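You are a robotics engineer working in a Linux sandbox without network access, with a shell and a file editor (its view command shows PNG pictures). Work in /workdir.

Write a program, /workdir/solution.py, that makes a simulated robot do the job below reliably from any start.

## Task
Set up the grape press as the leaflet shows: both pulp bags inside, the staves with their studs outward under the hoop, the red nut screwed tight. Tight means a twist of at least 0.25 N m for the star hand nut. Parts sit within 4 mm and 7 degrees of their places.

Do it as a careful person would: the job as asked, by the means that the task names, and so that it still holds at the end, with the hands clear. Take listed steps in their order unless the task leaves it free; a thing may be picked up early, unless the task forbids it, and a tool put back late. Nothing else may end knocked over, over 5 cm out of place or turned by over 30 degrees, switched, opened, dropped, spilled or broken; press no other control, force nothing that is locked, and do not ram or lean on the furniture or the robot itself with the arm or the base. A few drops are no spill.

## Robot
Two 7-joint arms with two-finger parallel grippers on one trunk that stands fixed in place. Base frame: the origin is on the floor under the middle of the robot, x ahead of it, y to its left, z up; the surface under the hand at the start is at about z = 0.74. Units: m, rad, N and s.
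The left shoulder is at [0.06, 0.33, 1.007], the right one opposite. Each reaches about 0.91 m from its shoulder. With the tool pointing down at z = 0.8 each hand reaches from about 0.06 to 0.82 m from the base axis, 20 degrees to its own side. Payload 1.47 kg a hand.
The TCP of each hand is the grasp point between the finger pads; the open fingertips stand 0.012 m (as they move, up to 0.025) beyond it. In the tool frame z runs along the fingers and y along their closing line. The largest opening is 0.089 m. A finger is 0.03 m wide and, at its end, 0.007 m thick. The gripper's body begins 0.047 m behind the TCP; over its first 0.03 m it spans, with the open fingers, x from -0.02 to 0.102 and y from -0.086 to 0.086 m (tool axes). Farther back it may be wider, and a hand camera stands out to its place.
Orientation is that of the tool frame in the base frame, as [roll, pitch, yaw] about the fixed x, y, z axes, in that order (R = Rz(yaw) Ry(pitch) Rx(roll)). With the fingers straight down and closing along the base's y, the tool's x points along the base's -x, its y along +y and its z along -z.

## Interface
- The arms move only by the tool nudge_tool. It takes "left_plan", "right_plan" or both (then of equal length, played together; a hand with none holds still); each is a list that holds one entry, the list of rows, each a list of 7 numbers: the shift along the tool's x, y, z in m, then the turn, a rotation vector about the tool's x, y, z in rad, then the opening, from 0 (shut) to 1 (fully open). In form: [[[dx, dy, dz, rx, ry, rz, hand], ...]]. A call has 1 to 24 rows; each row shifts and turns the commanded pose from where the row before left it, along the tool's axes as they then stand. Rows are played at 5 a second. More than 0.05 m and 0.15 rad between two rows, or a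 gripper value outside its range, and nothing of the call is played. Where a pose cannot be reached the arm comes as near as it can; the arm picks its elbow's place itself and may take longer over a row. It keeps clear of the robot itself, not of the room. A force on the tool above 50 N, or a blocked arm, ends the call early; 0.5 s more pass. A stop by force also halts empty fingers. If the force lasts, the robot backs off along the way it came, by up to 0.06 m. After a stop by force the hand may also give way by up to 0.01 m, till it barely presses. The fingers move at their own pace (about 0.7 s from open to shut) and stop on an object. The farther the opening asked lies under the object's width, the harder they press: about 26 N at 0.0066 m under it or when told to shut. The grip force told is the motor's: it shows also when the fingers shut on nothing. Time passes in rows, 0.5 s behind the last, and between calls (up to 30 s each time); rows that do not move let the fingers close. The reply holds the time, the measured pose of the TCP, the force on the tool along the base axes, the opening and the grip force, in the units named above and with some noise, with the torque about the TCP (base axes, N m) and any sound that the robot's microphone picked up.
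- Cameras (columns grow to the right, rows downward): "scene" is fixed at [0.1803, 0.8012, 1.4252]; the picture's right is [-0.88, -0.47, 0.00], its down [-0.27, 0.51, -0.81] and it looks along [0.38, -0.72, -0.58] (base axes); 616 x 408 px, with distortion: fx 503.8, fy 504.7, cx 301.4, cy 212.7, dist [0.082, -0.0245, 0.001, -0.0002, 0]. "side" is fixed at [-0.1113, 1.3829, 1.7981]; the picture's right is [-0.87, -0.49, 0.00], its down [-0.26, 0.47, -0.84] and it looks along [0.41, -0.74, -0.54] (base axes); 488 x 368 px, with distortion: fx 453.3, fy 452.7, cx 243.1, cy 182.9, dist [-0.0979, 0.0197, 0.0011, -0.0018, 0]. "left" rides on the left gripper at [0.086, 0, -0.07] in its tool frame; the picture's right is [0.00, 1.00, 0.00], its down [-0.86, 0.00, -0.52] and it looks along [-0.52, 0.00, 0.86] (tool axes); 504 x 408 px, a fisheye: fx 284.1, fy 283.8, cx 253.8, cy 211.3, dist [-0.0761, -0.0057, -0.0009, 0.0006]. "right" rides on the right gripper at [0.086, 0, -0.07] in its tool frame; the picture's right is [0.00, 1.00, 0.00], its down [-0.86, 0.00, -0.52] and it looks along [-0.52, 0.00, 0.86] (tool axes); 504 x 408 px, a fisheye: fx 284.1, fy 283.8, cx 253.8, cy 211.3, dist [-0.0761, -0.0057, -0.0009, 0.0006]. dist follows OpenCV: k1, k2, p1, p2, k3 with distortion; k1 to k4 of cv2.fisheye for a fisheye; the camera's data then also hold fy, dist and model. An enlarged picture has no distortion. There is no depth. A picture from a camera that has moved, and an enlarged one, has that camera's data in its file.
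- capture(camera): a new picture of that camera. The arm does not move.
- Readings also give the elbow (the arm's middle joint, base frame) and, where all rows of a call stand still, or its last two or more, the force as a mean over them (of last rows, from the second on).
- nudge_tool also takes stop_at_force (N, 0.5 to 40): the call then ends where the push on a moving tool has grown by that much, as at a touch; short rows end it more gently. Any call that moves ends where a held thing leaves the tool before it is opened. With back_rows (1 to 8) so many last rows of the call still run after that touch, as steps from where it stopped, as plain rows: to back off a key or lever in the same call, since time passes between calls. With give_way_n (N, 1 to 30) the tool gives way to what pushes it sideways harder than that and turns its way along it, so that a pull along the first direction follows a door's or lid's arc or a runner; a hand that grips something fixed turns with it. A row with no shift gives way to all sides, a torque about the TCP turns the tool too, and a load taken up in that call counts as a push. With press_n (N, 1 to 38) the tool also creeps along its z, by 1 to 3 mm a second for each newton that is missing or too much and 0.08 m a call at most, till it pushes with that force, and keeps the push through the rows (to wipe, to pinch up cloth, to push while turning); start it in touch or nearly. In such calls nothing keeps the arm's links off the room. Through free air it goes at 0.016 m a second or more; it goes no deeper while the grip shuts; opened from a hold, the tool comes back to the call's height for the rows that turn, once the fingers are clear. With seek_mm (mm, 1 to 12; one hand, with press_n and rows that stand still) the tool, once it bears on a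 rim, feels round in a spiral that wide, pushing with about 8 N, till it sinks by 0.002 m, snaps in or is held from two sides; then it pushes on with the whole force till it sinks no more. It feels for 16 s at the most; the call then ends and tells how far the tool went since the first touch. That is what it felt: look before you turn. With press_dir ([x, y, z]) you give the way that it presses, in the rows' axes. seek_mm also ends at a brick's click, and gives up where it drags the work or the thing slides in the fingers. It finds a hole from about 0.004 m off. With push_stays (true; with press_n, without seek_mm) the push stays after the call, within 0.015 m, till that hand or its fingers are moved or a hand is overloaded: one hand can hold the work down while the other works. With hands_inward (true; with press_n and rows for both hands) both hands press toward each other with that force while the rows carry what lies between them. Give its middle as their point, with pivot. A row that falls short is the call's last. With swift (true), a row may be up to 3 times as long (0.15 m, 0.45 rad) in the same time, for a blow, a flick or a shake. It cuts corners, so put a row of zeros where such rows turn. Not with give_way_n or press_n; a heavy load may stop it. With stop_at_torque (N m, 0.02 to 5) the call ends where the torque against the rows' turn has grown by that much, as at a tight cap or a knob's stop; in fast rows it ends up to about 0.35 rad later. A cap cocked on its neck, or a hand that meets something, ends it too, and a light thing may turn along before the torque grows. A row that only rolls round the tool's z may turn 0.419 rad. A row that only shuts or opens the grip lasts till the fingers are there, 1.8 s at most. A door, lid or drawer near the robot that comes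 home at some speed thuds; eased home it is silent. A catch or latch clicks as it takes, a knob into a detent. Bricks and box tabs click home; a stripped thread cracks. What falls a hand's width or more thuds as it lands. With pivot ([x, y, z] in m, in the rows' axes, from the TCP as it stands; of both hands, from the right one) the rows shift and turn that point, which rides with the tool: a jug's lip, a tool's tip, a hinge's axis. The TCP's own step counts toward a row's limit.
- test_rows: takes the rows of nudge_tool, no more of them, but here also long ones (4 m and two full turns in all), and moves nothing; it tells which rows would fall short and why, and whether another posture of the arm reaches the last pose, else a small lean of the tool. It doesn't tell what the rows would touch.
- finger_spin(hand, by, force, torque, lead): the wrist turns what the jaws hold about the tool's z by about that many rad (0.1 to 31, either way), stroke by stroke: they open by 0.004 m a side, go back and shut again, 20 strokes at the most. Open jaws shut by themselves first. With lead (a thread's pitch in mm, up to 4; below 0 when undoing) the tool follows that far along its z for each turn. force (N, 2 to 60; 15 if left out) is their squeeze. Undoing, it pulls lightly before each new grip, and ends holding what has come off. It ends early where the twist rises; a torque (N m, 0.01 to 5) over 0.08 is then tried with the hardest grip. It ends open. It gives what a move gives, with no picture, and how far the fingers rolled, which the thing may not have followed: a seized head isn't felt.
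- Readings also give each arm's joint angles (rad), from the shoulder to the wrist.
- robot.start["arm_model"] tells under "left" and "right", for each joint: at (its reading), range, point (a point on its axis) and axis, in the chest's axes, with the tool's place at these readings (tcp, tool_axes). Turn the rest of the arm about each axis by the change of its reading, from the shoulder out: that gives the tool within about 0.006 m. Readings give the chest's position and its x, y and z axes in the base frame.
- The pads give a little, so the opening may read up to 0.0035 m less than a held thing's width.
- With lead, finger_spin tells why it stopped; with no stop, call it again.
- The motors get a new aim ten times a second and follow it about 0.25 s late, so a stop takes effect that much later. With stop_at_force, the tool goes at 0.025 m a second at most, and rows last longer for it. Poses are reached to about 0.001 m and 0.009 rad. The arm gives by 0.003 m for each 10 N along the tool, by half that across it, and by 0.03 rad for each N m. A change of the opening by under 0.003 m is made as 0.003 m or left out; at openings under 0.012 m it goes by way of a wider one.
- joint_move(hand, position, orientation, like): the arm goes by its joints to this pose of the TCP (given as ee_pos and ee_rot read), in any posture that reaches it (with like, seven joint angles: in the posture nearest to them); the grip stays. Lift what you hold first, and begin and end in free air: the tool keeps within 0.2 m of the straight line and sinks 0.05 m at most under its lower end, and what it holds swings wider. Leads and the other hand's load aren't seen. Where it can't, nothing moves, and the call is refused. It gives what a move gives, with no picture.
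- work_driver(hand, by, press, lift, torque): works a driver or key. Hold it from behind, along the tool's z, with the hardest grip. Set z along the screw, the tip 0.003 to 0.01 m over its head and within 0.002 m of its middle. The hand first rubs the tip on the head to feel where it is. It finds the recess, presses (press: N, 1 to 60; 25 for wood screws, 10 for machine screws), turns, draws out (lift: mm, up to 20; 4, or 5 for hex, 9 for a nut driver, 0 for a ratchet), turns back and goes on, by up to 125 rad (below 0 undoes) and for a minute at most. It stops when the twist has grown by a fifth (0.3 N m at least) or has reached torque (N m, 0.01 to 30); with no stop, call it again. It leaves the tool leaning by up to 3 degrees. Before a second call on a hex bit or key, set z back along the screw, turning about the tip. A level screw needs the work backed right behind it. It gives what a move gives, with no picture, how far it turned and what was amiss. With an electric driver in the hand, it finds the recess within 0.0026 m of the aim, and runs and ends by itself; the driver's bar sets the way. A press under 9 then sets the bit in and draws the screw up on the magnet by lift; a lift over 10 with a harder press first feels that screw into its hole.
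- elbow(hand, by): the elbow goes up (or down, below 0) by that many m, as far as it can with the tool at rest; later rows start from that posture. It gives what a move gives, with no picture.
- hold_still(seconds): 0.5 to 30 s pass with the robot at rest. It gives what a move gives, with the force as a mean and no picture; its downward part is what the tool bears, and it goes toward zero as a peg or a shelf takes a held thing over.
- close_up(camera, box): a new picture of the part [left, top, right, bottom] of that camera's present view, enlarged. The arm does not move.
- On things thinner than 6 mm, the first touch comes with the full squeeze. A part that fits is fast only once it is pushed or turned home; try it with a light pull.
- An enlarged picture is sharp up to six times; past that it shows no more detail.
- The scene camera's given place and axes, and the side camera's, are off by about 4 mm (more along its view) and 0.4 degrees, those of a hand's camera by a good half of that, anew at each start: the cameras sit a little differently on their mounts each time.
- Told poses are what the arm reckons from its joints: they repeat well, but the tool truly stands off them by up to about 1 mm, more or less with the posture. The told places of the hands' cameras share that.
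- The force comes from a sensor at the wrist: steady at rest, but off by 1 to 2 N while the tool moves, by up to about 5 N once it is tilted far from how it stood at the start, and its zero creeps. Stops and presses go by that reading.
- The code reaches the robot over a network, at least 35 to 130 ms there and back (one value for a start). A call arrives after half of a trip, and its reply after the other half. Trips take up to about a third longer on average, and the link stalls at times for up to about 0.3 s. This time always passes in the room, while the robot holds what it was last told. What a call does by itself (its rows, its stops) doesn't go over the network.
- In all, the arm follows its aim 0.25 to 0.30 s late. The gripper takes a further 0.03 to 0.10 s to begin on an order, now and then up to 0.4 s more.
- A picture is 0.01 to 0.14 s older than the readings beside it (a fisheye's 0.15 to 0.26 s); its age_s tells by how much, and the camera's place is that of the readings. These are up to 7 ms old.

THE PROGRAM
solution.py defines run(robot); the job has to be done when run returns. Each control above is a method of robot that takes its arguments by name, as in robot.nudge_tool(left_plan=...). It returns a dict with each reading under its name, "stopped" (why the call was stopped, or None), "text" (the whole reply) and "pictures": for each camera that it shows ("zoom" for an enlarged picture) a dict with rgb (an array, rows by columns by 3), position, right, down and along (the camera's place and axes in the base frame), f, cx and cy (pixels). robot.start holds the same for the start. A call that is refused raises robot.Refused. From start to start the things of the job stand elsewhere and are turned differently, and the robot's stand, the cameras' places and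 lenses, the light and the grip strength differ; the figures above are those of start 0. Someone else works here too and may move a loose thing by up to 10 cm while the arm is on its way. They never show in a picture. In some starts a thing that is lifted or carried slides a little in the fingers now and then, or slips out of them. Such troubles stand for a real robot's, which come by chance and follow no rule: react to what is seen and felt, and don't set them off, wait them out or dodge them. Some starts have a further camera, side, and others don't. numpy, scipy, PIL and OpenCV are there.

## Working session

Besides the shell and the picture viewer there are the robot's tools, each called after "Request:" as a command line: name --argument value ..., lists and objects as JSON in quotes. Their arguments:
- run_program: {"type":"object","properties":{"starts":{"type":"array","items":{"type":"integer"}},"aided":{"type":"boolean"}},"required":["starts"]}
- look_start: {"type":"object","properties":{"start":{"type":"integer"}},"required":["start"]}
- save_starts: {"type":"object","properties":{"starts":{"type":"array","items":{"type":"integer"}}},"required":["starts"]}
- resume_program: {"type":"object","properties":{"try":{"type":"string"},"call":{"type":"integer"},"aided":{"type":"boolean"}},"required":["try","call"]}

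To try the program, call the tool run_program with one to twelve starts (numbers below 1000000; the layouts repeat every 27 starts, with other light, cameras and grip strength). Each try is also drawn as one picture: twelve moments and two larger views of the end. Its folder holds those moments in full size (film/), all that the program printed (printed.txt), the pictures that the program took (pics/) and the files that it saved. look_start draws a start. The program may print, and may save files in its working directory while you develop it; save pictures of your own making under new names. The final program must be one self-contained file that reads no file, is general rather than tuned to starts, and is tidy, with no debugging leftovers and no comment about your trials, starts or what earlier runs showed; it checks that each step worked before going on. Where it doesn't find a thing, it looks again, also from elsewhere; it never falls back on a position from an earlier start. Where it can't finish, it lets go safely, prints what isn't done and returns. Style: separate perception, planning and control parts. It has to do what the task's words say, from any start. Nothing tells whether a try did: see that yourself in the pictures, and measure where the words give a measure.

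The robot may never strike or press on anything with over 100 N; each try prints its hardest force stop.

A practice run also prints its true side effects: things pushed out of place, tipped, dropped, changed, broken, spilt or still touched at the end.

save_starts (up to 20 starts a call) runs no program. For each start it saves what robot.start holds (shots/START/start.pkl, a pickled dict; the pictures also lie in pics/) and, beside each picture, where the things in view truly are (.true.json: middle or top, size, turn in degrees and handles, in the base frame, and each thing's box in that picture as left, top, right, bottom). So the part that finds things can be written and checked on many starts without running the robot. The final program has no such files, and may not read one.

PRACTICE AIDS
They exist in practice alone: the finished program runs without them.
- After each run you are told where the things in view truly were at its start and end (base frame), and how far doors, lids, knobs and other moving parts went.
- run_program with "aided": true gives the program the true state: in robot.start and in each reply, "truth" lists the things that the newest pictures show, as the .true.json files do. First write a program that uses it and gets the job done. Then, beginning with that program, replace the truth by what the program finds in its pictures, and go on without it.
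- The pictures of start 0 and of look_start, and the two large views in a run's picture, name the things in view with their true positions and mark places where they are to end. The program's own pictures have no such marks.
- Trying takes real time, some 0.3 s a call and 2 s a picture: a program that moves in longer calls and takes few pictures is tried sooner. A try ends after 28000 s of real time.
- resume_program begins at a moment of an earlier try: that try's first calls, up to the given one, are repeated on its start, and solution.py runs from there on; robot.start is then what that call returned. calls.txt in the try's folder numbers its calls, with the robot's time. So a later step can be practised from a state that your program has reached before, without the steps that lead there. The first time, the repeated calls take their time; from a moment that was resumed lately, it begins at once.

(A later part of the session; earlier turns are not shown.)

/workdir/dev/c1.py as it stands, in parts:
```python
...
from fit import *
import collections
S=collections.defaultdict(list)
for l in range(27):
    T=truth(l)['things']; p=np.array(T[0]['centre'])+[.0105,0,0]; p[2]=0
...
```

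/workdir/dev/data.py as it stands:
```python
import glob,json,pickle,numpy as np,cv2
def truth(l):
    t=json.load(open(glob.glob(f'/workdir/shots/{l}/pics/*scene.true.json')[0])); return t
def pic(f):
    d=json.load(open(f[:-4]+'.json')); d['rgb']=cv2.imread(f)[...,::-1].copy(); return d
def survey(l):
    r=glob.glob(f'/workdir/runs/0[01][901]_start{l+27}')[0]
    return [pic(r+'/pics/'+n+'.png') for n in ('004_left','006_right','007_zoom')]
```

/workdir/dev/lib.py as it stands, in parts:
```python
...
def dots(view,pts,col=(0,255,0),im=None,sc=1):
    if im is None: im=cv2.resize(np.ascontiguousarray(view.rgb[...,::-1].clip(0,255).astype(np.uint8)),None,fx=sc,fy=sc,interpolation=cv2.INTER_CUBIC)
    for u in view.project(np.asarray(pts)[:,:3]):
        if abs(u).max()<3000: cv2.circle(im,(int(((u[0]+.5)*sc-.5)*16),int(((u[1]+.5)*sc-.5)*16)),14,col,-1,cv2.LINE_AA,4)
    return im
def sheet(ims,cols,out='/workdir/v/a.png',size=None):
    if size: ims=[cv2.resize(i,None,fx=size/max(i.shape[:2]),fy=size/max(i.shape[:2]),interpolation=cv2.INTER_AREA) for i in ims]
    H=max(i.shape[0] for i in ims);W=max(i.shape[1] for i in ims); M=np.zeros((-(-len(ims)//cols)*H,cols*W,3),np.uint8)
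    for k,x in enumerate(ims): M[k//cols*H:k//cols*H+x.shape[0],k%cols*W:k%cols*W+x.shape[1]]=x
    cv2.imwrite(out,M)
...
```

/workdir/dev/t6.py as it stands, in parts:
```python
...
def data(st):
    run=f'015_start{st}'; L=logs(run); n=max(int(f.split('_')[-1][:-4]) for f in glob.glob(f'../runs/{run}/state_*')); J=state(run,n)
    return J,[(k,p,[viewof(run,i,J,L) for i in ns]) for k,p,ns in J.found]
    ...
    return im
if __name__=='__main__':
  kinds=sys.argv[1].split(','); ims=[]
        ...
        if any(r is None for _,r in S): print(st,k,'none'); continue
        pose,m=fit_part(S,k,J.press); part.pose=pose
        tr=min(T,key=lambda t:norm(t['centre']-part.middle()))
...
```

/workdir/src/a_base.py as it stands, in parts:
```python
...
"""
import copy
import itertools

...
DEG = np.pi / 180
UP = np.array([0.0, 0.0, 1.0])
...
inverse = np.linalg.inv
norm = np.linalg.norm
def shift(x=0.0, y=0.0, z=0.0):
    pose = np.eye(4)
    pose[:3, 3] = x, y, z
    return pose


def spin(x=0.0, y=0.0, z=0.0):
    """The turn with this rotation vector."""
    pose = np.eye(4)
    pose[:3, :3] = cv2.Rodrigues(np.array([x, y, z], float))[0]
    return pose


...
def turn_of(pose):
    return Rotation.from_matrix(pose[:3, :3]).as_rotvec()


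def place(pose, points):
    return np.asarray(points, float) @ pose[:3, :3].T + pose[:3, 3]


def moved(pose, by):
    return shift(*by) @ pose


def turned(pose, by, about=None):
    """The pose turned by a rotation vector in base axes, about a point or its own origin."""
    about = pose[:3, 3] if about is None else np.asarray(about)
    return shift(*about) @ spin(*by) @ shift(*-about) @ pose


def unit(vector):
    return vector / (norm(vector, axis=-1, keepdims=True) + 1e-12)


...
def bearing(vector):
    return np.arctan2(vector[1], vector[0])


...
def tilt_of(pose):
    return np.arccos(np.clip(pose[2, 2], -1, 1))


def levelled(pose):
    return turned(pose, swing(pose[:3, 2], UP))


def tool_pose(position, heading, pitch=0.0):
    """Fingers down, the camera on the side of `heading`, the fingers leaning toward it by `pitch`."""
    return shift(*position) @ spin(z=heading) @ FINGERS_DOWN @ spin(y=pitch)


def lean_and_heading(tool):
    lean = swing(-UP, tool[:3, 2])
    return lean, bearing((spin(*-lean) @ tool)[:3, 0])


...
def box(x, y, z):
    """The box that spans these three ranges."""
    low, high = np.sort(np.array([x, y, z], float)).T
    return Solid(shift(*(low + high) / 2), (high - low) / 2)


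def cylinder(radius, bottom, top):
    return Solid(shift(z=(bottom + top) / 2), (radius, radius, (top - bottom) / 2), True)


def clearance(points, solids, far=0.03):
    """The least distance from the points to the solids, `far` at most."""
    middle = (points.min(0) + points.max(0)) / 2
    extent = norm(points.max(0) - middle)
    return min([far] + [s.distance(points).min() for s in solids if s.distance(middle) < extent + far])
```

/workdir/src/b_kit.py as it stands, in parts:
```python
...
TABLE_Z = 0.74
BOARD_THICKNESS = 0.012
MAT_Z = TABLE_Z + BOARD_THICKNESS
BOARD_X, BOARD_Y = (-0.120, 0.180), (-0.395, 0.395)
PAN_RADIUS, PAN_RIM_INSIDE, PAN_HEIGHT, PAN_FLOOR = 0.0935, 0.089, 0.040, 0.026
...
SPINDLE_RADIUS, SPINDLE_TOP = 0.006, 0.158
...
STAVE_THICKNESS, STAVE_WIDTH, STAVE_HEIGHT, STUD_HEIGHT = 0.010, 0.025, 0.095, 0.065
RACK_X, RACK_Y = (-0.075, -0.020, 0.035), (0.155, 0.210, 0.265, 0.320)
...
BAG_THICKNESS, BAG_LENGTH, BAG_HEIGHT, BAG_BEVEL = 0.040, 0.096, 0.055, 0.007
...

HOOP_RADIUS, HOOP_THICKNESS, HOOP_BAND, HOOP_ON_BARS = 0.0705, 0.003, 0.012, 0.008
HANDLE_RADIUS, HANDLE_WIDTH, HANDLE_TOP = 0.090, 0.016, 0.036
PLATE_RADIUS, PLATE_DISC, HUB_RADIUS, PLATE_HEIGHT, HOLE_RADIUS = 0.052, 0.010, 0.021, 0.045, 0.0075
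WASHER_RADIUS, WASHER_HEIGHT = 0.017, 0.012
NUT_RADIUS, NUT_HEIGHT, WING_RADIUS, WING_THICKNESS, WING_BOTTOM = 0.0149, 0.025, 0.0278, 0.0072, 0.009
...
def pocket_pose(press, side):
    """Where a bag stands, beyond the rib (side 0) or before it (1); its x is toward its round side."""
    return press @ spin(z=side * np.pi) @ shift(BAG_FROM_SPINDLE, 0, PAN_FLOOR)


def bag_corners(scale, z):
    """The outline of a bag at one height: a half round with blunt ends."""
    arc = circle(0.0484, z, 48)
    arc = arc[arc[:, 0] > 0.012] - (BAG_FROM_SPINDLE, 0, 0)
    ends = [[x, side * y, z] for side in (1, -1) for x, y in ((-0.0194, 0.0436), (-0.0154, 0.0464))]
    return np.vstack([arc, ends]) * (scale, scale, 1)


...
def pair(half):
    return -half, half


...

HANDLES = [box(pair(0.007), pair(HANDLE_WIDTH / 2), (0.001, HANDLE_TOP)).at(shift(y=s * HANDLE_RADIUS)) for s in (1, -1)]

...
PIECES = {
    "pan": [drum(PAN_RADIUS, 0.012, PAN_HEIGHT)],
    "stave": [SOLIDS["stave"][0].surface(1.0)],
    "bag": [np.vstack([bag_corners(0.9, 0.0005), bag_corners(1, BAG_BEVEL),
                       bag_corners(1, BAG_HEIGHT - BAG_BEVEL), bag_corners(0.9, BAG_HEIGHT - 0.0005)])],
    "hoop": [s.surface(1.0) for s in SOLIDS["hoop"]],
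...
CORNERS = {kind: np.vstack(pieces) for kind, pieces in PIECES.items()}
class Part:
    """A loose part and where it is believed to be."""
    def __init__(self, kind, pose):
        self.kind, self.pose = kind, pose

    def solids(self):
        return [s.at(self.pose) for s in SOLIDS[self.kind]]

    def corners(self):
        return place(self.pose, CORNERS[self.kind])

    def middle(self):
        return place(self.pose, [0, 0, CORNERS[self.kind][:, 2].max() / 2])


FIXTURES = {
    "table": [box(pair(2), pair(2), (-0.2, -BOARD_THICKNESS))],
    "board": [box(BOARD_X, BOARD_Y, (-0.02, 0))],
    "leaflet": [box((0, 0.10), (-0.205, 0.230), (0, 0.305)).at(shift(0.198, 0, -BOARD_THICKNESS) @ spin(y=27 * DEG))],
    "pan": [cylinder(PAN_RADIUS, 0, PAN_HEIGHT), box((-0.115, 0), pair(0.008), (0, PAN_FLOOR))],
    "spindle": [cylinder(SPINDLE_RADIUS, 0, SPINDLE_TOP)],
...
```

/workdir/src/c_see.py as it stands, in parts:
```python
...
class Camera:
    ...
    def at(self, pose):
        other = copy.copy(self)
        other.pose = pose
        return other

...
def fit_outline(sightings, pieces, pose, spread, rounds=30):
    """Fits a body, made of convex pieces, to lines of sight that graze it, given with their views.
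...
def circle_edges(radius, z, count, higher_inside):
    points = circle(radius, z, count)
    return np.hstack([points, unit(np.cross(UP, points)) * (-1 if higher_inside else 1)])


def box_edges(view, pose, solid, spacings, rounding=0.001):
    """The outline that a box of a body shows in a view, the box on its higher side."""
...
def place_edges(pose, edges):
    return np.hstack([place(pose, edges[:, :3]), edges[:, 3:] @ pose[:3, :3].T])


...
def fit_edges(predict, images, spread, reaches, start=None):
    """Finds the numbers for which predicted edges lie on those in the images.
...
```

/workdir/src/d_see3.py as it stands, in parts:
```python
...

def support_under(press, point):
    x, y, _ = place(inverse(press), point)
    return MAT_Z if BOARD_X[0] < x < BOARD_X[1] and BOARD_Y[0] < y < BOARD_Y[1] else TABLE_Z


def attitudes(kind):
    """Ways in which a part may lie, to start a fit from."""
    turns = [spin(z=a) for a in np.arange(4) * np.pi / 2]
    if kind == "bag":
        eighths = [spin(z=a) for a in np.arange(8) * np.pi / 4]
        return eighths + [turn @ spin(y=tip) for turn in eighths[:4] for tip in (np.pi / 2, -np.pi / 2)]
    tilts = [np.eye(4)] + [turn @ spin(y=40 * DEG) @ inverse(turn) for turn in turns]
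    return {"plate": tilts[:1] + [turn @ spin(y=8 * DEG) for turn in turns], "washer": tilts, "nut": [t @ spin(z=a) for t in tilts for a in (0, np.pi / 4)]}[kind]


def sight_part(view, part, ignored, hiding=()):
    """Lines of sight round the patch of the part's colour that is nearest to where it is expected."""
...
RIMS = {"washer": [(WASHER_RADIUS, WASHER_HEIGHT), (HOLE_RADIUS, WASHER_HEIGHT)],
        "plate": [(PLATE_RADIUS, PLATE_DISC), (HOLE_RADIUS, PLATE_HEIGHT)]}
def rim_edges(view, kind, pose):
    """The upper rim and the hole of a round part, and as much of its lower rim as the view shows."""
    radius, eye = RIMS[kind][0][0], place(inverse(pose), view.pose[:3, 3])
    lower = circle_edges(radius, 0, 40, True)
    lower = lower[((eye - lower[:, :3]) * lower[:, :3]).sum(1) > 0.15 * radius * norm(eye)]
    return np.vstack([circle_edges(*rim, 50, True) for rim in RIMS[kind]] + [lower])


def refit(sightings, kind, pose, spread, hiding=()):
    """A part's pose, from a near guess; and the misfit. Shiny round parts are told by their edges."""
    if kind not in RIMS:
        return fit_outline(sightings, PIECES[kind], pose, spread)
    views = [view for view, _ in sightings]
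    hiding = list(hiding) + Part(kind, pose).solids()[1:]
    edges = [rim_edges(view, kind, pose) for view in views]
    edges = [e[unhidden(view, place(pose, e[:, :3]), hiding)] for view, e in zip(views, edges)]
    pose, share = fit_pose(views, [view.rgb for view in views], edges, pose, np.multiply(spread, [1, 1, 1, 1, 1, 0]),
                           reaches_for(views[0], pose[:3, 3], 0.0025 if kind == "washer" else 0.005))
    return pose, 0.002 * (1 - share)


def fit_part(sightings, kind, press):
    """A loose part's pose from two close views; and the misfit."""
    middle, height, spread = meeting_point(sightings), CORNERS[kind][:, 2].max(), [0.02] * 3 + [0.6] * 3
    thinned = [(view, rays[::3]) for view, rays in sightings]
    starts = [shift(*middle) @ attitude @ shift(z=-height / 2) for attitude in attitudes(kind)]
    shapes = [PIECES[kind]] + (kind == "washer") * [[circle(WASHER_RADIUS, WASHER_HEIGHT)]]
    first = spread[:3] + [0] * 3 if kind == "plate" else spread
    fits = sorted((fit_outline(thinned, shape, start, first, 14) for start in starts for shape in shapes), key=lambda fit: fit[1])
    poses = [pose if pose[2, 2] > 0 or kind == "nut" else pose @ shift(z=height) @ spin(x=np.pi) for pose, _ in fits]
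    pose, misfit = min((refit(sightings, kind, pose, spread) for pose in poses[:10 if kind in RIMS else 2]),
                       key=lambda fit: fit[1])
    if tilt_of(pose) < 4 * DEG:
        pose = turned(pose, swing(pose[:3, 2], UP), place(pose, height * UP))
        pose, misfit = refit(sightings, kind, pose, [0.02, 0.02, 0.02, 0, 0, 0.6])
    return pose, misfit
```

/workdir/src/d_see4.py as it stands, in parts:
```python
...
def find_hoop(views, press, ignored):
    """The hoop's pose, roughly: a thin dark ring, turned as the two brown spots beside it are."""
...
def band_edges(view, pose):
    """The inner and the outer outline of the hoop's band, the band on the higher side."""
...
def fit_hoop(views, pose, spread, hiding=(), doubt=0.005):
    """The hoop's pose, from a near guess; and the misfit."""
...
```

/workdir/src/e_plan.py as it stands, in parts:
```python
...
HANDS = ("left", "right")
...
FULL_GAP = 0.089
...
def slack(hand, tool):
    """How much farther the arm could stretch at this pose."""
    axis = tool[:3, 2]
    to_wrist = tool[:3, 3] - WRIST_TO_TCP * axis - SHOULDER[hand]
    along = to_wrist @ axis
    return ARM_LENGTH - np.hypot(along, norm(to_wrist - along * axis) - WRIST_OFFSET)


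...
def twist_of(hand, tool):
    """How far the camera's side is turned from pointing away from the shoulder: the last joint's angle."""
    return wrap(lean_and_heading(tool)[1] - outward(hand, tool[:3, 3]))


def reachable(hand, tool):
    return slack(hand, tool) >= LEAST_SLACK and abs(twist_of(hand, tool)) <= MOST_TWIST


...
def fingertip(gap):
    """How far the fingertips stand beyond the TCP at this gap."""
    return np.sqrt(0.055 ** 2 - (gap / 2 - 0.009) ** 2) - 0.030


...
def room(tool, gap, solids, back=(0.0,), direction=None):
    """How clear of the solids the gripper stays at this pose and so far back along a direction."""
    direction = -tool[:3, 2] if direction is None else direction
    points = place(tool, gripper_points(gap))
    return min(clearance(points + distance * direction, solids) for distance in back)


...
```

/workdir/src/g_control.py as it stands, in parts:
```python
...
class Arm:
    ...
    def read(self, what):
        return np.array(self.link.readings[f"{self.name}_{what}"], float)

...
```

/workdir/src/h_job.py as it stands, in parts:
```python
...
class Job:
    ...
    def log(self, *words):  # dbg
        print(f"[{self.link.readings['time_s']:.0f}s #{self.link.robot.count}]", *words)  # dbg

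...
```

View /workdir/v/a.png

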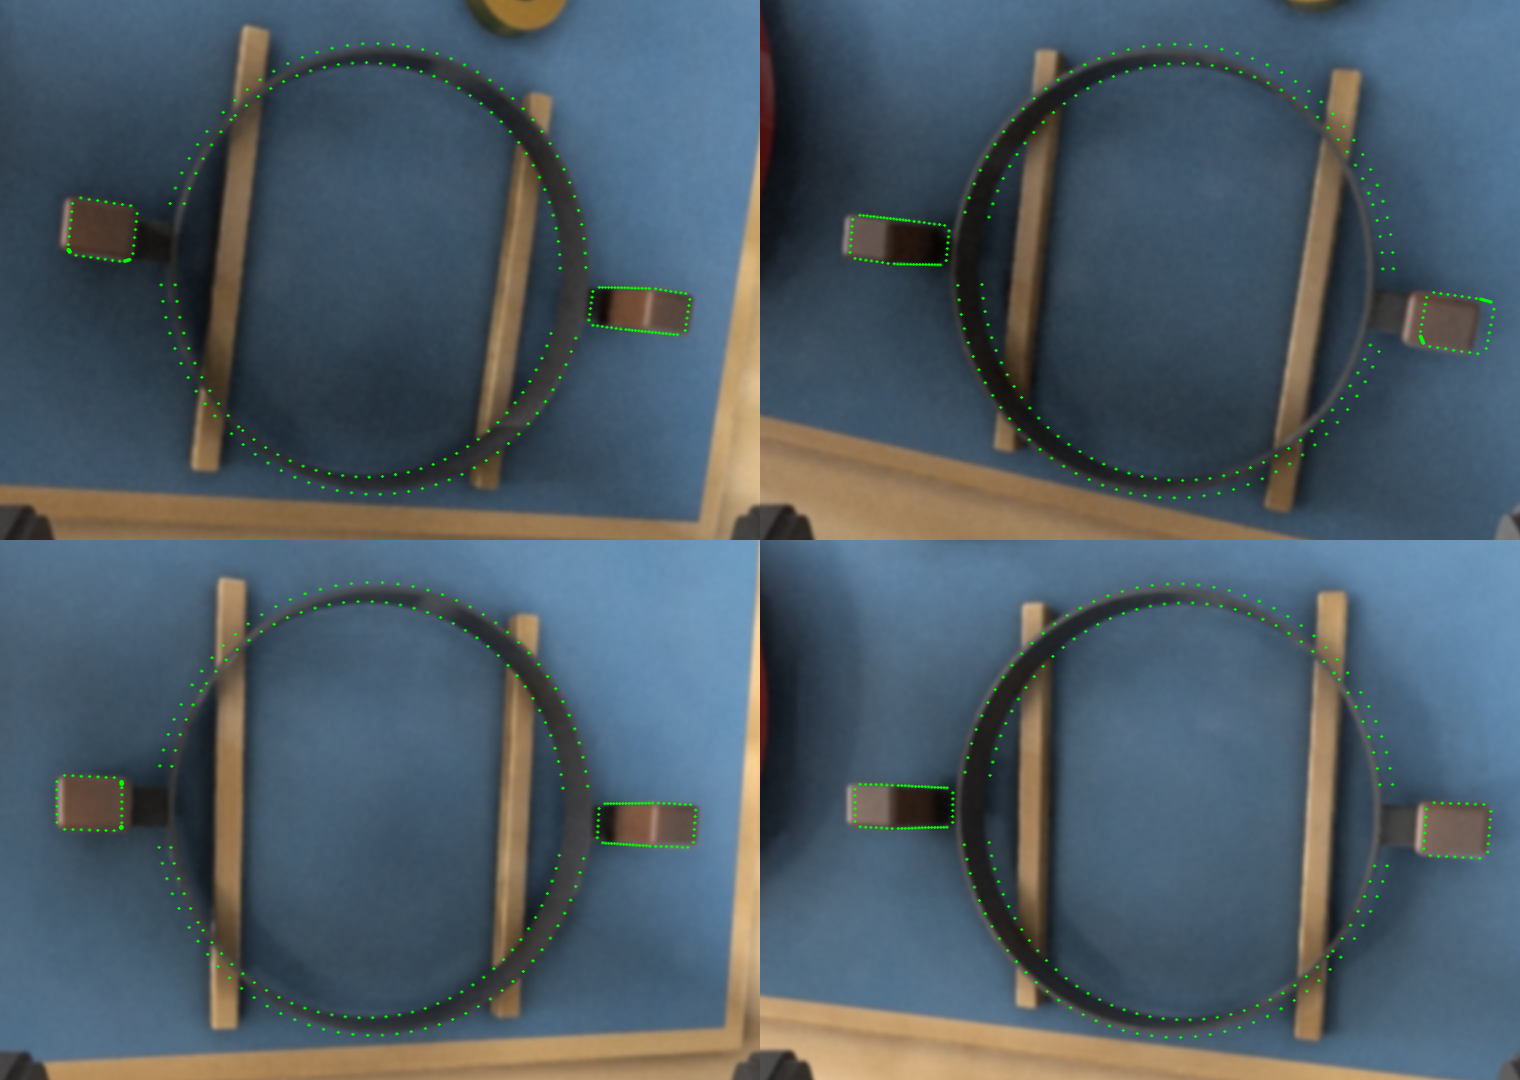

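```bash
cd /workdir/dev; cat > t7.py <<'E'
from t6 import *
import lib
pl=[];ims=[]
def setd(q):
    lib.HOOP_RADIUS,lib.HOOP_THICKNESS,lib.HOOP_BAND=q[:3]
    return [box(pair(q[6]/2),pair(q[4]/2),(0.001,q[5])).at(shift(y=s*q[3])) for s in (1,-1)]
q0=np.array([.0685,.002,.012,.090,.018,.036,.014])
for st in (54,55,59,62,67,69,70,77):
    J,D=data(st); ign=[s.at(J.press) for s in FIXTURES['leaflet']+[cylinder(PAN_RADIUS+.01,0,PAN_HEIGHT)]]
    tr=[t for t in truth(st%27)['things'] if 'hoop' in t['name']][0]
    for k,p,V in D:
        if k=='hoop':
            pose=shift(*tr['centre'][:2],.760); H0=setd(q0); base=[[box_edges(v,pose,h,[.002]*3) for h in H0] for v in V]; b0=[band_edges(v,pose) for v in V]
            def pred(x):
                q=q0+x[4:]; H=setd(q); P=moved(pose,x[:3])@spin(z=x[3]); out=[]
                for v,e in zip(V,b0):
                    e=e.copy(); r=norm(e[:,:2],axis=1); e[:,:2]*=((q[0]+np.sign(r-q0[0])*q[1]/2)/r)[:,None]; e[:,2]*=q[2]/q0[2]; out.append((v,place_edges(P,e)))
                for v,es in zip(V,base):
                    o=[]
                    for e,h0,h in zip(es,H0,H):
                        e=e.copy(); e[:,:3]=place(h.pose,place(inverse(h0.pose),e[:,:3])*h.half/h0.half); o.append(e)
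                    out.append((v,place_edges(P,np.vstack(o))))
                return out
            x,sh=fit_edges(pred,[-40*np.log(v.rgb.max(-1)+5) for v in V]+[v.rgb for v in V],[.003,.003,.001,.01]+[.002]*7,(5,4,3,2.5,2.5,2.5))
            pl.append([*x[:3],*(q0+x[4:]),sh])
            if st in (69,): E=pred(x); ims+=[dots(v,np.vstack([E[i][1],E[i+2][1]]),sc=2)[280:820,120:880] for i,v in enumerate(V)]
print((np.array(pl)*1000).round(1)); print((np.median(pl,0)*1000).round(1)); sheet(ims,2)
E
python3 t7.py
```

```text
[[ -0.1   0.8   1.   68.4   1.2  13.5  88.   18.   37.   13.1 779.9]
 [ -0.3  -0.7   0.3  68.5   1.6  12.7  88.7  17.7  36.   13.1 809.9]
 [  0.4   1.2  -0.1  68.6   1.4  13.3  88.6  18.   36.6  13.6 748. ]
 [ -0.3  -0.6  -0.2  68.6   1.5  13.   88.6  17.8  36.5  13.2 743. ]
 [ -0.2  -0.1  -0.1  68.6   1.5  12.8  88.8  18.1  36.1  13.4 763.1]
 [  0.3  -0.1  -0.1  68.6   1.5  12.7  88.7  18.1  36.   13.6 742.1]
 [ -0.3   0.5   1.6  68.1   1.6  12.3  88.2  17.5  35.9  12.9 744.7]
 [  0.7   1.3   0.2  68.4   1.1  12.9  88.7  17.7  36.3  13.2 723.6]]
[ -0.1   0.2   0.1  68.5   1.5  12.9  88.6  17.9  36.2  13.2 746.4]
```

View /workdir/v/a.png

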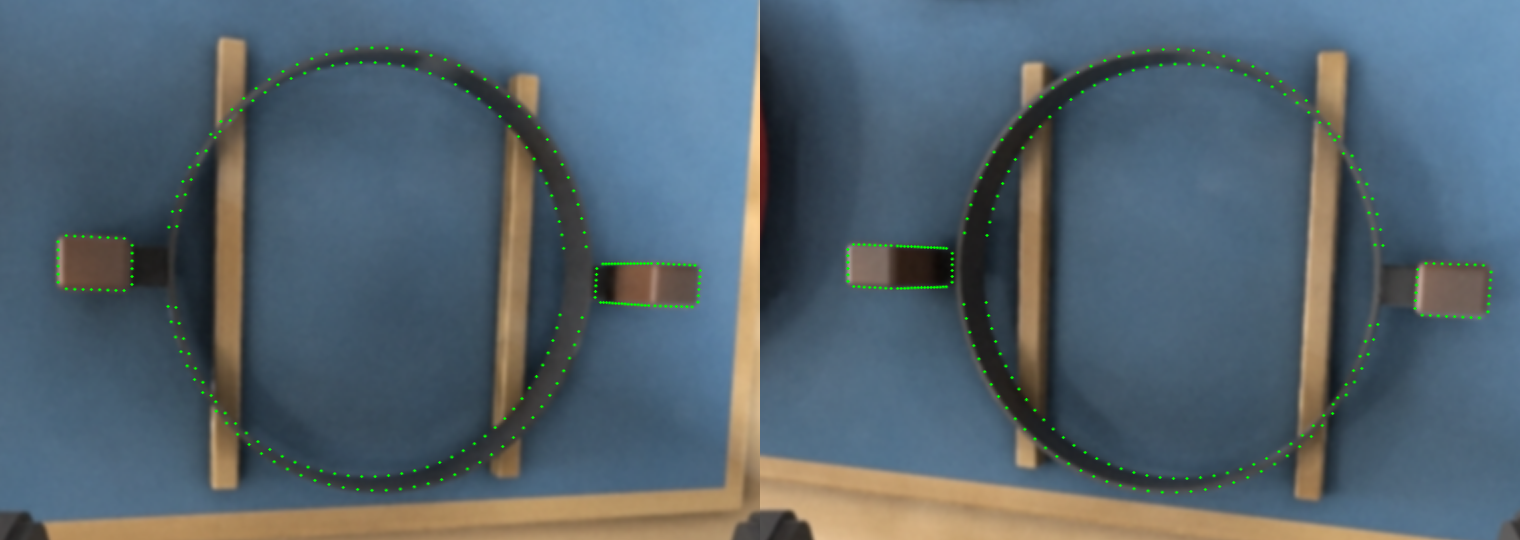

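```bash
cd /workdir
python3 - <<'E'
s=open('src/b_kit.py').read()
s=s.replace("= 0.0705, 0.003, 0.012, 0.008\nHANDLE_RADIUS, HANDLE_WIDTH, HANDLE_TOP = 0.090, 0.016, 0.036","= 0.0685, 0.0016, 0.0125, 0.008\nHANDLE_RADIUS, HANDLE_WIDTH, HANDLE_TOP = 0.0888, 0.018, 0.036")
s=s.replace("box(pair(0.007), pair(HANDLE_WIDTH / 2)","box(pair(0.0067), pair(HANDLE_WIDTH / 2)")
s=s.replace("= 0.052, 0.010, 0.021, 0.045, 0.0075","= 0.052, 0.012, 0.021, 0.047, 0.0076")
s=s.replace('''def bag_corners''','''def seat_height(kind):
    """How high above the mat a part's underside ends."""
    plate = PAN_FLOOR + BAG_HEIGHT
    return {"hoop": PAN_FLOOR + STUD_HEIGHT + 0.004, "plate": plate, "washer": plate + PLATE_HEIGHT,
            "nut": plate + PLATE_HEIGHT + WASHER_HEIGHT}[kind]


def bag_corners''')
s=s.replace('''    def middle(self):''','''    def radius(self):
        return norm(self.corners() - self.middle(), axis=1).max()

    def middle(self):''')
s=s.replace('''        self.kind, self.pose = kind, pose
''','''        self.kind, self.pose, self.is_placed = kind, pose, False
''')
open('src/b_kit.py','w').write(s)
s=open('src/d_see3.py').read()
s=s.replace("lower = circle_edges(radius, 0, 40, True)",'lower = circle_edges(radius, 0.002 * (kind == "plate"), 40, True)')
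s=s.replace('''    if kind not in RIMS:
        return fit_outline(sightings, PIECES[kind], pose, spread)
    views = [view for view, _ in sightings]
''','''    views = [view for view, _ in sightings]
    if kind == "hoop":
        return fit_hoop(views, pose, spread, hiding)
    if kind not in RIMS:
        return fit_outline(sightings, PIECES[kind], pose, spread)
''')
s=s.replace("def fit_part(sightings, kind, press):","def fit_part(sightings, kind):")
a=s.index('def support_under'); b=s.index('def attitudes'); s=s[:a]+s[b:]
s=s.replace("if tilt_of(pose) < 4 * DEG:","if tilt_of(pose) < 3.5 * DEG:")
s+='''

WORST_MISFIT = {"bag": 0.0016, "hoop": 0.0012, "plate": 0.0011, "washer": 0.0013, "nut": 0.0009}


def recognise(views, part, press, ignored):
    """A loose part's pose from two close views of where it is expected; None if they don't show it."""
    if part.kind == "hoop":
        pose = find_hoop(views, press, ignored)
        if pose is None:
            return None
        pose, misfit = fit_hoop(views, pose, [0.005] * 3 + [0.05] * 3)
        if tilt_of(pose) < 1.5 * DEG:
            pose = levelled(pose)
    else:
        sightings = [(view, sight_part(view, part, ignored)) for view in views]
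        if any(rays is None for _, rays in sightings):
            return None
        pose, misfit = fit_part(sightings, part.kind)
    print("   recognise", part.kind, pose[:3, 3].round(4), "yaw", round(bearing(pose[:, 0]) / DEG, 1), "tilt", round(tilt_of(pose) / DEG, 1), "mis", round(misfit * 1000, 2))  # dbg
    return pose if misfit < WORST_MISFIT[part.kind] else None


def look_again(view, part, spread, ignored, hiding):
    """A part's pose from one more view; None if it is not about where it is believed to be."""
    rays = None
    if part.kind in ("bag", "nut"):
        rays = sight_part(view, part, ignored, hiding)
        if rays is None:
            return None
    pose, misfit = refit([(view, rays)], part.kind, part.pose, spread, hiding)
    print("   again", part.kind, ((inverse(part.pose) @ pose)[:3, 3] * 1000).round(1), (turn_of(inverse(part.pose) @ pose) / DEG).round(1), "mis", round(misfit * 1000, 2))  # dbg
    return pose if misfit < WORST_MISFIT[part.kind] else None
'''
open('src/d_see3.py','w').write(s)
import os; os.rename('src/d_see4.py','src/d_see2b.py')
s=open('src/a_base.py').read()
s=s.replace("import copy\n","import collections\nimport copy\n")
open('src/a_base.py','w').write(s)
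E
sed -i 's/fit_part(S,k,J.press)/fit_part(S,k)/' dev/t6.py
cat > src/f_plan2.py <<'E'


# -------------------------------------------------------------------------- loose parts

# `taking` is the tool in the part's frame as the fingers come, `holding` once they have shut.
Grasp = collections.namedtuple("Grasp", "cost width taking holding")
Way = collections.namedtuple("Way", "cost hand grasp goal")

APPROACH = 0.05
MOST_LEAN = 48 * DEG
SPARE_GAP = {"bag": 0.022, "hoop": 0.016, "plate": 0.018, "washer": 0.016, "nut": 0.016, "stave": 0.016}
RELEASE_GAP = 0.007
NUT_BETWEEN_WINGS = 0.041


def degrees(*values):
    return np.array(values) * DEG


def pinch(point, heading, pitch, width, cost=0.0, roll=0.0):
    """The grasp with the fingertips on either side of a point; the upright through it runs up the pads."""
    tips = tool_pose(point, heading, pitch)
    back = shift(0.008 * np.clip(pitch / (20 * DEG), -1, 1), 0, -fingertip(width))
    cost += (pitch / (30 * DEG)) ** 2 + (roll / (9 * DEG)) ** 2
    return Grasp(cost, width, tips @ shift(z=-0.01) @ spin(x=roll) @ shift(z=0.01) @ back, tips @ back)


def exact_grasps(kind):
    """Grasps with which a part that stands level can be put into its place."""
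    around, pitches = np.arange(24) * 15 * DEG, degrees(0, 8, -8, 16, -16, 24, -24)
    if kind == "bag":
        tools = [(tool_pose((0, side * (0.009 + 0.0155 * np.cos(lean)), 0.030), way * np.pi / 2, -lean * side * way)
                  @ shift(z=-fingertip(BAG_THICKNESS)), lean)
                 for side, way, lean in itertools.product((1, -1), (1, -1), degrees(10, 15, 20, 26, 32))]
        return [Grasp((lean / (15 * DEG)) ** 2, BAG_THICKNESS, tool, tool) for tool, lean in tools]
    if kind == "hoop":
        return [pinch((0, side * HANDLE_RADIUS, 0.017 + 0.008 * abs(np.sin(pitch))), heading, pitch, HANDLE_WIDTH)
                for side, heading, pitch in itertools.product((1, -1), (0, np.pi), pitches[:5])]
    if kind == "nut":
        return [pinch((0, 0, 0.008), heading, 0, NUT_BETWEEN_WINGS) for heading in degrees(45, 135, 225, 315)]
    low, width = {"plate": (0.022, 2 * HUB_RADIUS), "washer": (0.003, 2 * WASHER_RADIUS)}[kind]
    return [pinch((0, 0, low + 0.008 * abs(np.sin(pitch))), heading, pitch, width)
            for heading, pitch in itertools.product(around, pitches)]


def rough_grasps(kind):
    """Grasps that will do to bring a part to a better spot; it may rock into line with the pads."""
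    around, pitches = np.arange(24) * 15 * DEG, np.arange(-70, 71, 10) * DEG
    rolls = degrees(0, 6, -6, 12, -12, 18, -18, 24, -24)
    if kind == "hoop":
        return [pinch((0, side * HANDLE_RADIUS, 0.020), heading, pitch, HANDLE_WIDTH)
                for side, heading, pitch in itertools.product((1, -1), (0, np.pi), pitches[3:-3])]
    sides, lows, rolls = {
        "bag": ([(h, BAG_THICKNESS, 0) for h in degrees(90, -90)], (0.020, 0.030), rolls),
        "plate": ([(h, 2 * HUB_RADIUS, 0) for h in around], (0.024,), rolls[:1]),
        "washer": ([(h, 2 * WASHER_RADIUS, 0) for h in around], (0.003, 0.005), rolls[:3]),
        "nut": ([(h, NUT_BETWEEN_WINGS, 0) for h in degrees(45, 135, 225, 315)]
                + [(h, 2 * WING_RADIUS, 1) for h in degrees(0, 90, 180, 270)], (0.008, 0.013), rolls[:7]),
    }[kind]
    return [pinch((0, 0, low + 0.004 * abs(np.sin(pitch))), heading, pitch, width, cost + depth, roll)
            for (heading, width, cost), (depth, low), pitch, roll in itertools.product(sides, enumerate(lows), pitches, rolls)]


def strain(hand, tool):
    """How awkward a pose is for an arm; infinite where it is out of reach."""
    lean = np.arccos(np.clip(-tool[2, 2], -1, 1))
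    if lean > MOST_LEAN or not reachable(hand, tool):
        return np.inf
    return (twist_of(hand, tool) / 2.2) ** 2 + 60 * max(0.025 - slack(hand, tool), 0) + (lean / (30 * DEG)) ** 2


def open_gap(kind, grasp):
    return min(grasp.width + SPARE_GAP[kind], FULL_GAP - 0.002)


def can_take(part, grasp, solids):
    tool = part.pose @ grasp.taking
    return (room(tool, grasp.width, solids) > 0.0008
            and room(tool, open_gap(part.kind, grasp), solids + part.solids(), (0, 0.02, APPROACH)) > 0.0015
            and room(tool, grasp.width, solids, (0.03, 0.06, 0.1), UP) > 0.004)


def can_leave(goal, grasp, solids):
    return room(goal @ grasp.holding, grasp.width + 0.003, solids, (0, 0.02, 0.05), UP) > 0.0008


def plan_way(part, grasps, goals, solids):
    """The easiest way for one arm to take a part to one of the goals, given with their costs; or None."""
    takes = [(grasp.cost + strain(hand, part.pose @ grasp.taking), hand, grasp) for hand in HANDS for grasp in grasps]
    best = None
    for cost, hand, grasp in sorted(takes, key=lambda take: take[0]):
        limit = np.inf if best is None else best.cost - 0.3
        if cost >= limit:
            break
        ends = [(cost + extra + strain(hand, goal @ grasp.holding), goal) for extra, goal in goals(hand, grasp)]
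        ends = sorted((end for end in ends if end[0] < limit), key=lambda end: end[0])
        if ends and can_take(part, grasp, solids):
            best = next((Way(total, hand, grasp, goal) for total, goal in ends[:12] if can_leave(goal, grasp, solids)), best)
    return best


def seats(kind, press, taken):
    """The poses in which a part is where the leaflet shows it; the nut at the top of the thread."""
    if kind == "bag":
        return [pocket_pose(press, side) for side in (0, 1)
                if all(norm(pocket_pose(press, side)[:3, 3] - pose[:3, 3]) > 0.02 for pose in taken)]
    height = SPINDLE_TOP if kind == "nut" else seat_height(kind)
    return [press @ shift(z=height) @ spin(z=a) for a in np.arange(0, 360, 180 if kind == "hoop" else 30) * DEG]


def plan_exact(part, goals, solids):
    if tilt_of(part.pose) > 6 * DEG:
        return None
    return plan_way(part, exact_grasps(part.kind), lambda hand, grasp: [(0, goal) for goal in goals], solids)


def plan_staging(part, press, goals, solids):
    """A way to a free spot on the table before the board, from where the part can go to a goal."""
    ahead = BOARD_X[0] - 0.035 - 0.6 * part.radius()
    spots = []
    for y in sorted(np.arange(-0.24, 0.25, 0.06), key=lambda y: abs(y + press[1, 3] / 2)):
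        for yaw in np.arange(0, 360, 30) * DEG:
            there = Part(part.kind, press @ shift(ahead, y, -BOARD_THICKNESS) @ spin(z=yaw))
            if clearance(there.corners()[there.corners()[:, 2] > TABLE_Z + 0.005] + 0.012 * UP, solids) > 0.012:
                onward = plan_exact(there, goals, solids) if part.kind in ("bag", "hoop", "nut") else Way(0, *[None] * 3)
                spots += [(onward.cost, there.pose)] if onward else []
        if len(spots) >= 6:
            break

    def places(hand, grasp):
        """The spots, with the part tipped a little where that spares the tool a steep lean."""
        found = []
        for (cost, pose), tip in itertools.product(spots, degrees(0, 10, 20)):
            lean = lean_and_heading(pose @ grasp.holding)[0]
            if tip == 0 or (part.kind in ("washer", "nut") and norm(lean) > MOST_LEAN - 15 * DEG + tip):
                pose = turned(pose, -unit(lean) * tip)
                found.append((cost + tip * 10, moved(pose, (TABLE_Z - place(pose, CORNERS[part.kind])[:, 2].min()) * UP)))
        return found

    return plan_way(part, rough_grasps(part.kind), places, solids)
E
cat > dev/t8.py <<'E'
from t6 import *
import io,contextlib
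def desc(w,part):
    if w is None: return 'NONE'
    t=part.pose@w.grasp.taking; g=w.goal@w.grasp.holding
    return f"{w.hand} c{w.cost:.1f} w{w.grasp.width:.3f} lean{np.arccos(-t[2,2])/DEG:.0f} roll{norm(turn_of(inverse(w.grasp.taking)@w.grasp.holding))/DEG:.0f} sl{slack(w.hand,t):.3f}->lean{np.arccos(-g[2,2])/DEG:.0f} sl{slack(w.hand,g):.3f} tw{twist_of(w.hand,g)/DEG:.0f}"
def bags_of(l):
    out=[]
    for t in truth(l)['things']:
        if 'bag' in t['name']: out.append((Part('bag',shift(*t['centre'])@spin(z=(t['yaw']+90)*DEG)@shift(z=-.0275)),t['tilt']))
    return out
def press_of(l):
    t=[t for t in truth(l)['things'] if 'pan' in t['name']][0]; return shift(t['centre'][0]+.0103,t['centre'][1],MAT_Z)
def fixed(press): return [s.at(press) for v in FIXTURES.values() for s in v]
if __name__=='__main__':
  for l in range(27):
    press=press_of(l); rack=[s for x in RACK_X for y in RACK_Y for s in Part('stave',press@shift(x,y,0)@spin(z=np.pi)).solids()]
    B=bags_of(l); r=[]
    for i,(b,tilt) in enumerate(B):
        if tilt>45: r.append('tipped'); continue
        S=fixed(press)+rack+B[1-i][0].solids(); G=seats('bag',press,[]); t=time.time()
        for g in G:
            w=plan_exact(b,[g],S) if not tilt else None
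            if w: r.append('E '+desc(w,b)[:30])
            else: r.append('S '+desc(plan_staging(b,press,[g],S),b)[:40])
    print(l,round(time.time()-t,1),' | '.join(r).replace('w0.040 ',''))
E
cd dev; python3 t8.py
```

```text
0 0.1 tipped | E left c1.3 lean10 roll0  | E left c1.5 lean10 roll0 
1 0.1 S left c1.5 lean10 roll0 sl0.027->l | S left c1.2 lean10 roll0 sl0.027->l | E left c1.3 lean10 roll0  | E left c1.5 lean10 roll0 
2 1.2 S left c1.8 lean10 roll0 sl0.037->l | S left c1.6 lean10 roll0 sl0.037->l | S left c7.3 lean32 roll12 sl0.011-> | S left c7.1 lean32 roll12 sl0.011->
3 1.1 E left c2.7 lean10 roll0  | E left c0.9 lean10 roll0  | S left c1.0 lean0 roll0 sl0.058->le | S left c1.1 lean0 roll0 sl0.058->le
4 1.2 S left c3.1 lean21 roll6 sl0.028->l | E left c2.1 lean15 roll0  | S left c4.2 lean21 roll6 sl0.013->l | S left c4.0 lean21 roll6 sl0.013->l
5 1.2 tipped | S left c4.2 lean21 roll6 sl0.013->l | S left c4.0 lean21 roll6 sl0.013->l
6 0.6 S left c3.7 lean12 roll12 sl0.024-> | S left c3.5 lean12 roll12 sl0.024-> | E left c1.4 lean10 roll0  | S left c2.5 lean20 roll0 sl0.048->l
7 4.7 E left c1.6 lean10 roll0  | E left c1.0 lean10 roll0  | S NONE | S NONE
8 0.1 S left c5.5 lean31 roll6 sl0.013->l | S left c5.5 lean31 roll6 sl0.013->l | E right c8.3 lean32 roll0 | E right c8.6 lean32 roll0
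9 1.0 S left c3.9 lean21 roll6 sl0.007->l | S left c4.1 lean21 roll6 sl0.007->l | S left c1.6 lean10 roll0 sl0.044->l | S left c1.4 lean10 roll0 sl0.044->l
10 0.6 S left c2.8 lean20 roll0 sl0.070->l | E left c1.1 lean10 roll0  | E left c5.9 lean26 roll0  | S left c4.0 lean21 roll6 sl0.010->l
11 1.4 E left c1.6 lean10 roll0  | S left c2.2 lean12 roll6 sl0.022->l | S left c2.9 lean6 roll6 sl0.011->le | S left c2.7 lean6 roll6 sl0.011->le
12 0.9 S left c1.8 lean10 roll0 sl0.019->l | E left c0.9 lean10 roll0  | S left c6.3 lean21 roll18 sl0.024-> | S left c6.1 lean21 roll18 sl0.024->
13 0.6 tipped | E left c2.0 lean10 roll0  | S left c2.4 lean20 roll0 sl0.026->l
14 0.1 E left c1.0 lean10 roll0  | E left c1.8 lean10 roll0  | E left c3.0 lean10 roll0  | E left c2.7 lean10 roll0 
15 1.1 S left c4.2 lean16 roll12 sl0.021-> | S left c3.7 lean16 roll12 sl0.021-> | S left c6.9 lean18 roll18 sl0.012-> | S left c6.5 lean18 roll18 sl0.012->
16 0.1 E left c7.1 lean26 roll0  | E left c5.7 lean26 roll0  | E left c1.4 lean10 roll0  | E left c1.0 lean10 roll0 
17 0.1 S left c1.4 lean0 roll0 sl0.037->le | S left c1.0 lean0 roll0 sl0.037->le | E left c1.9 lean10 roll0  | E left c1.5 lean10 roll0 
18 0.1 E left c5.3 lean26 roll0  | E left c5.3 lean26 roll0  | E left c1.8 lean10 roll0  | E left c1.2 lean10 roll0 
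19 0.1 E left c0.9 lean10 roll0  | E left c1.7 lean10 roll0  | E left c1.3 lean10 roll0  | E left c1.5 lean10 roll0 
20 1.1 S left c4.1 lean16 roll12 sl0.020-> | S left c3.8 lean16 roll12 sl0.020-> | S left c7.2 lean21 roll18 sl0.010-> | S left c7.0 lean21 roll18 sl0.010->
21 0.6 E left c1.4 lean10 roll0  | S left c1.4 lean10 roll0 sl0.055->l | S left c5.8 lean31 roll6 sl0.007->l | E left c7.5 lean32 roll0 
22 4.6 S left c4.8 lean16 roll12 sl0.008-> | S left c4.6 lean16 roll12 sl0.008-> | S NONE | S NONE
23 2.9 S left c3.6 lean21 roll6 sl0.011->l | S left c3.8 lean21 roll6 sl0.011->l | S left c5.7 lean23 roll12 sl0.030-> | S left c5.7 lean23 roll12 sl0.030->
24 4.1 E left c1.5 lean10 roll0  | S left c1.5 lean10 roll0 sl0.046->l | S NONE | S NONE
25 0.6 S NONE | S NONE | S right c5.7 lean31 roll6 sl0.015-> | E right c8.2 lean32 roll0
26 1.1 S left c1.8 lean10 roll0 sl0.021->l | E left c0.9 lean10 roll0  | S left c1.7 lean10 roll0 sl0.037->l | S left c1.5 lean10 roll0 sl0.037->l
```

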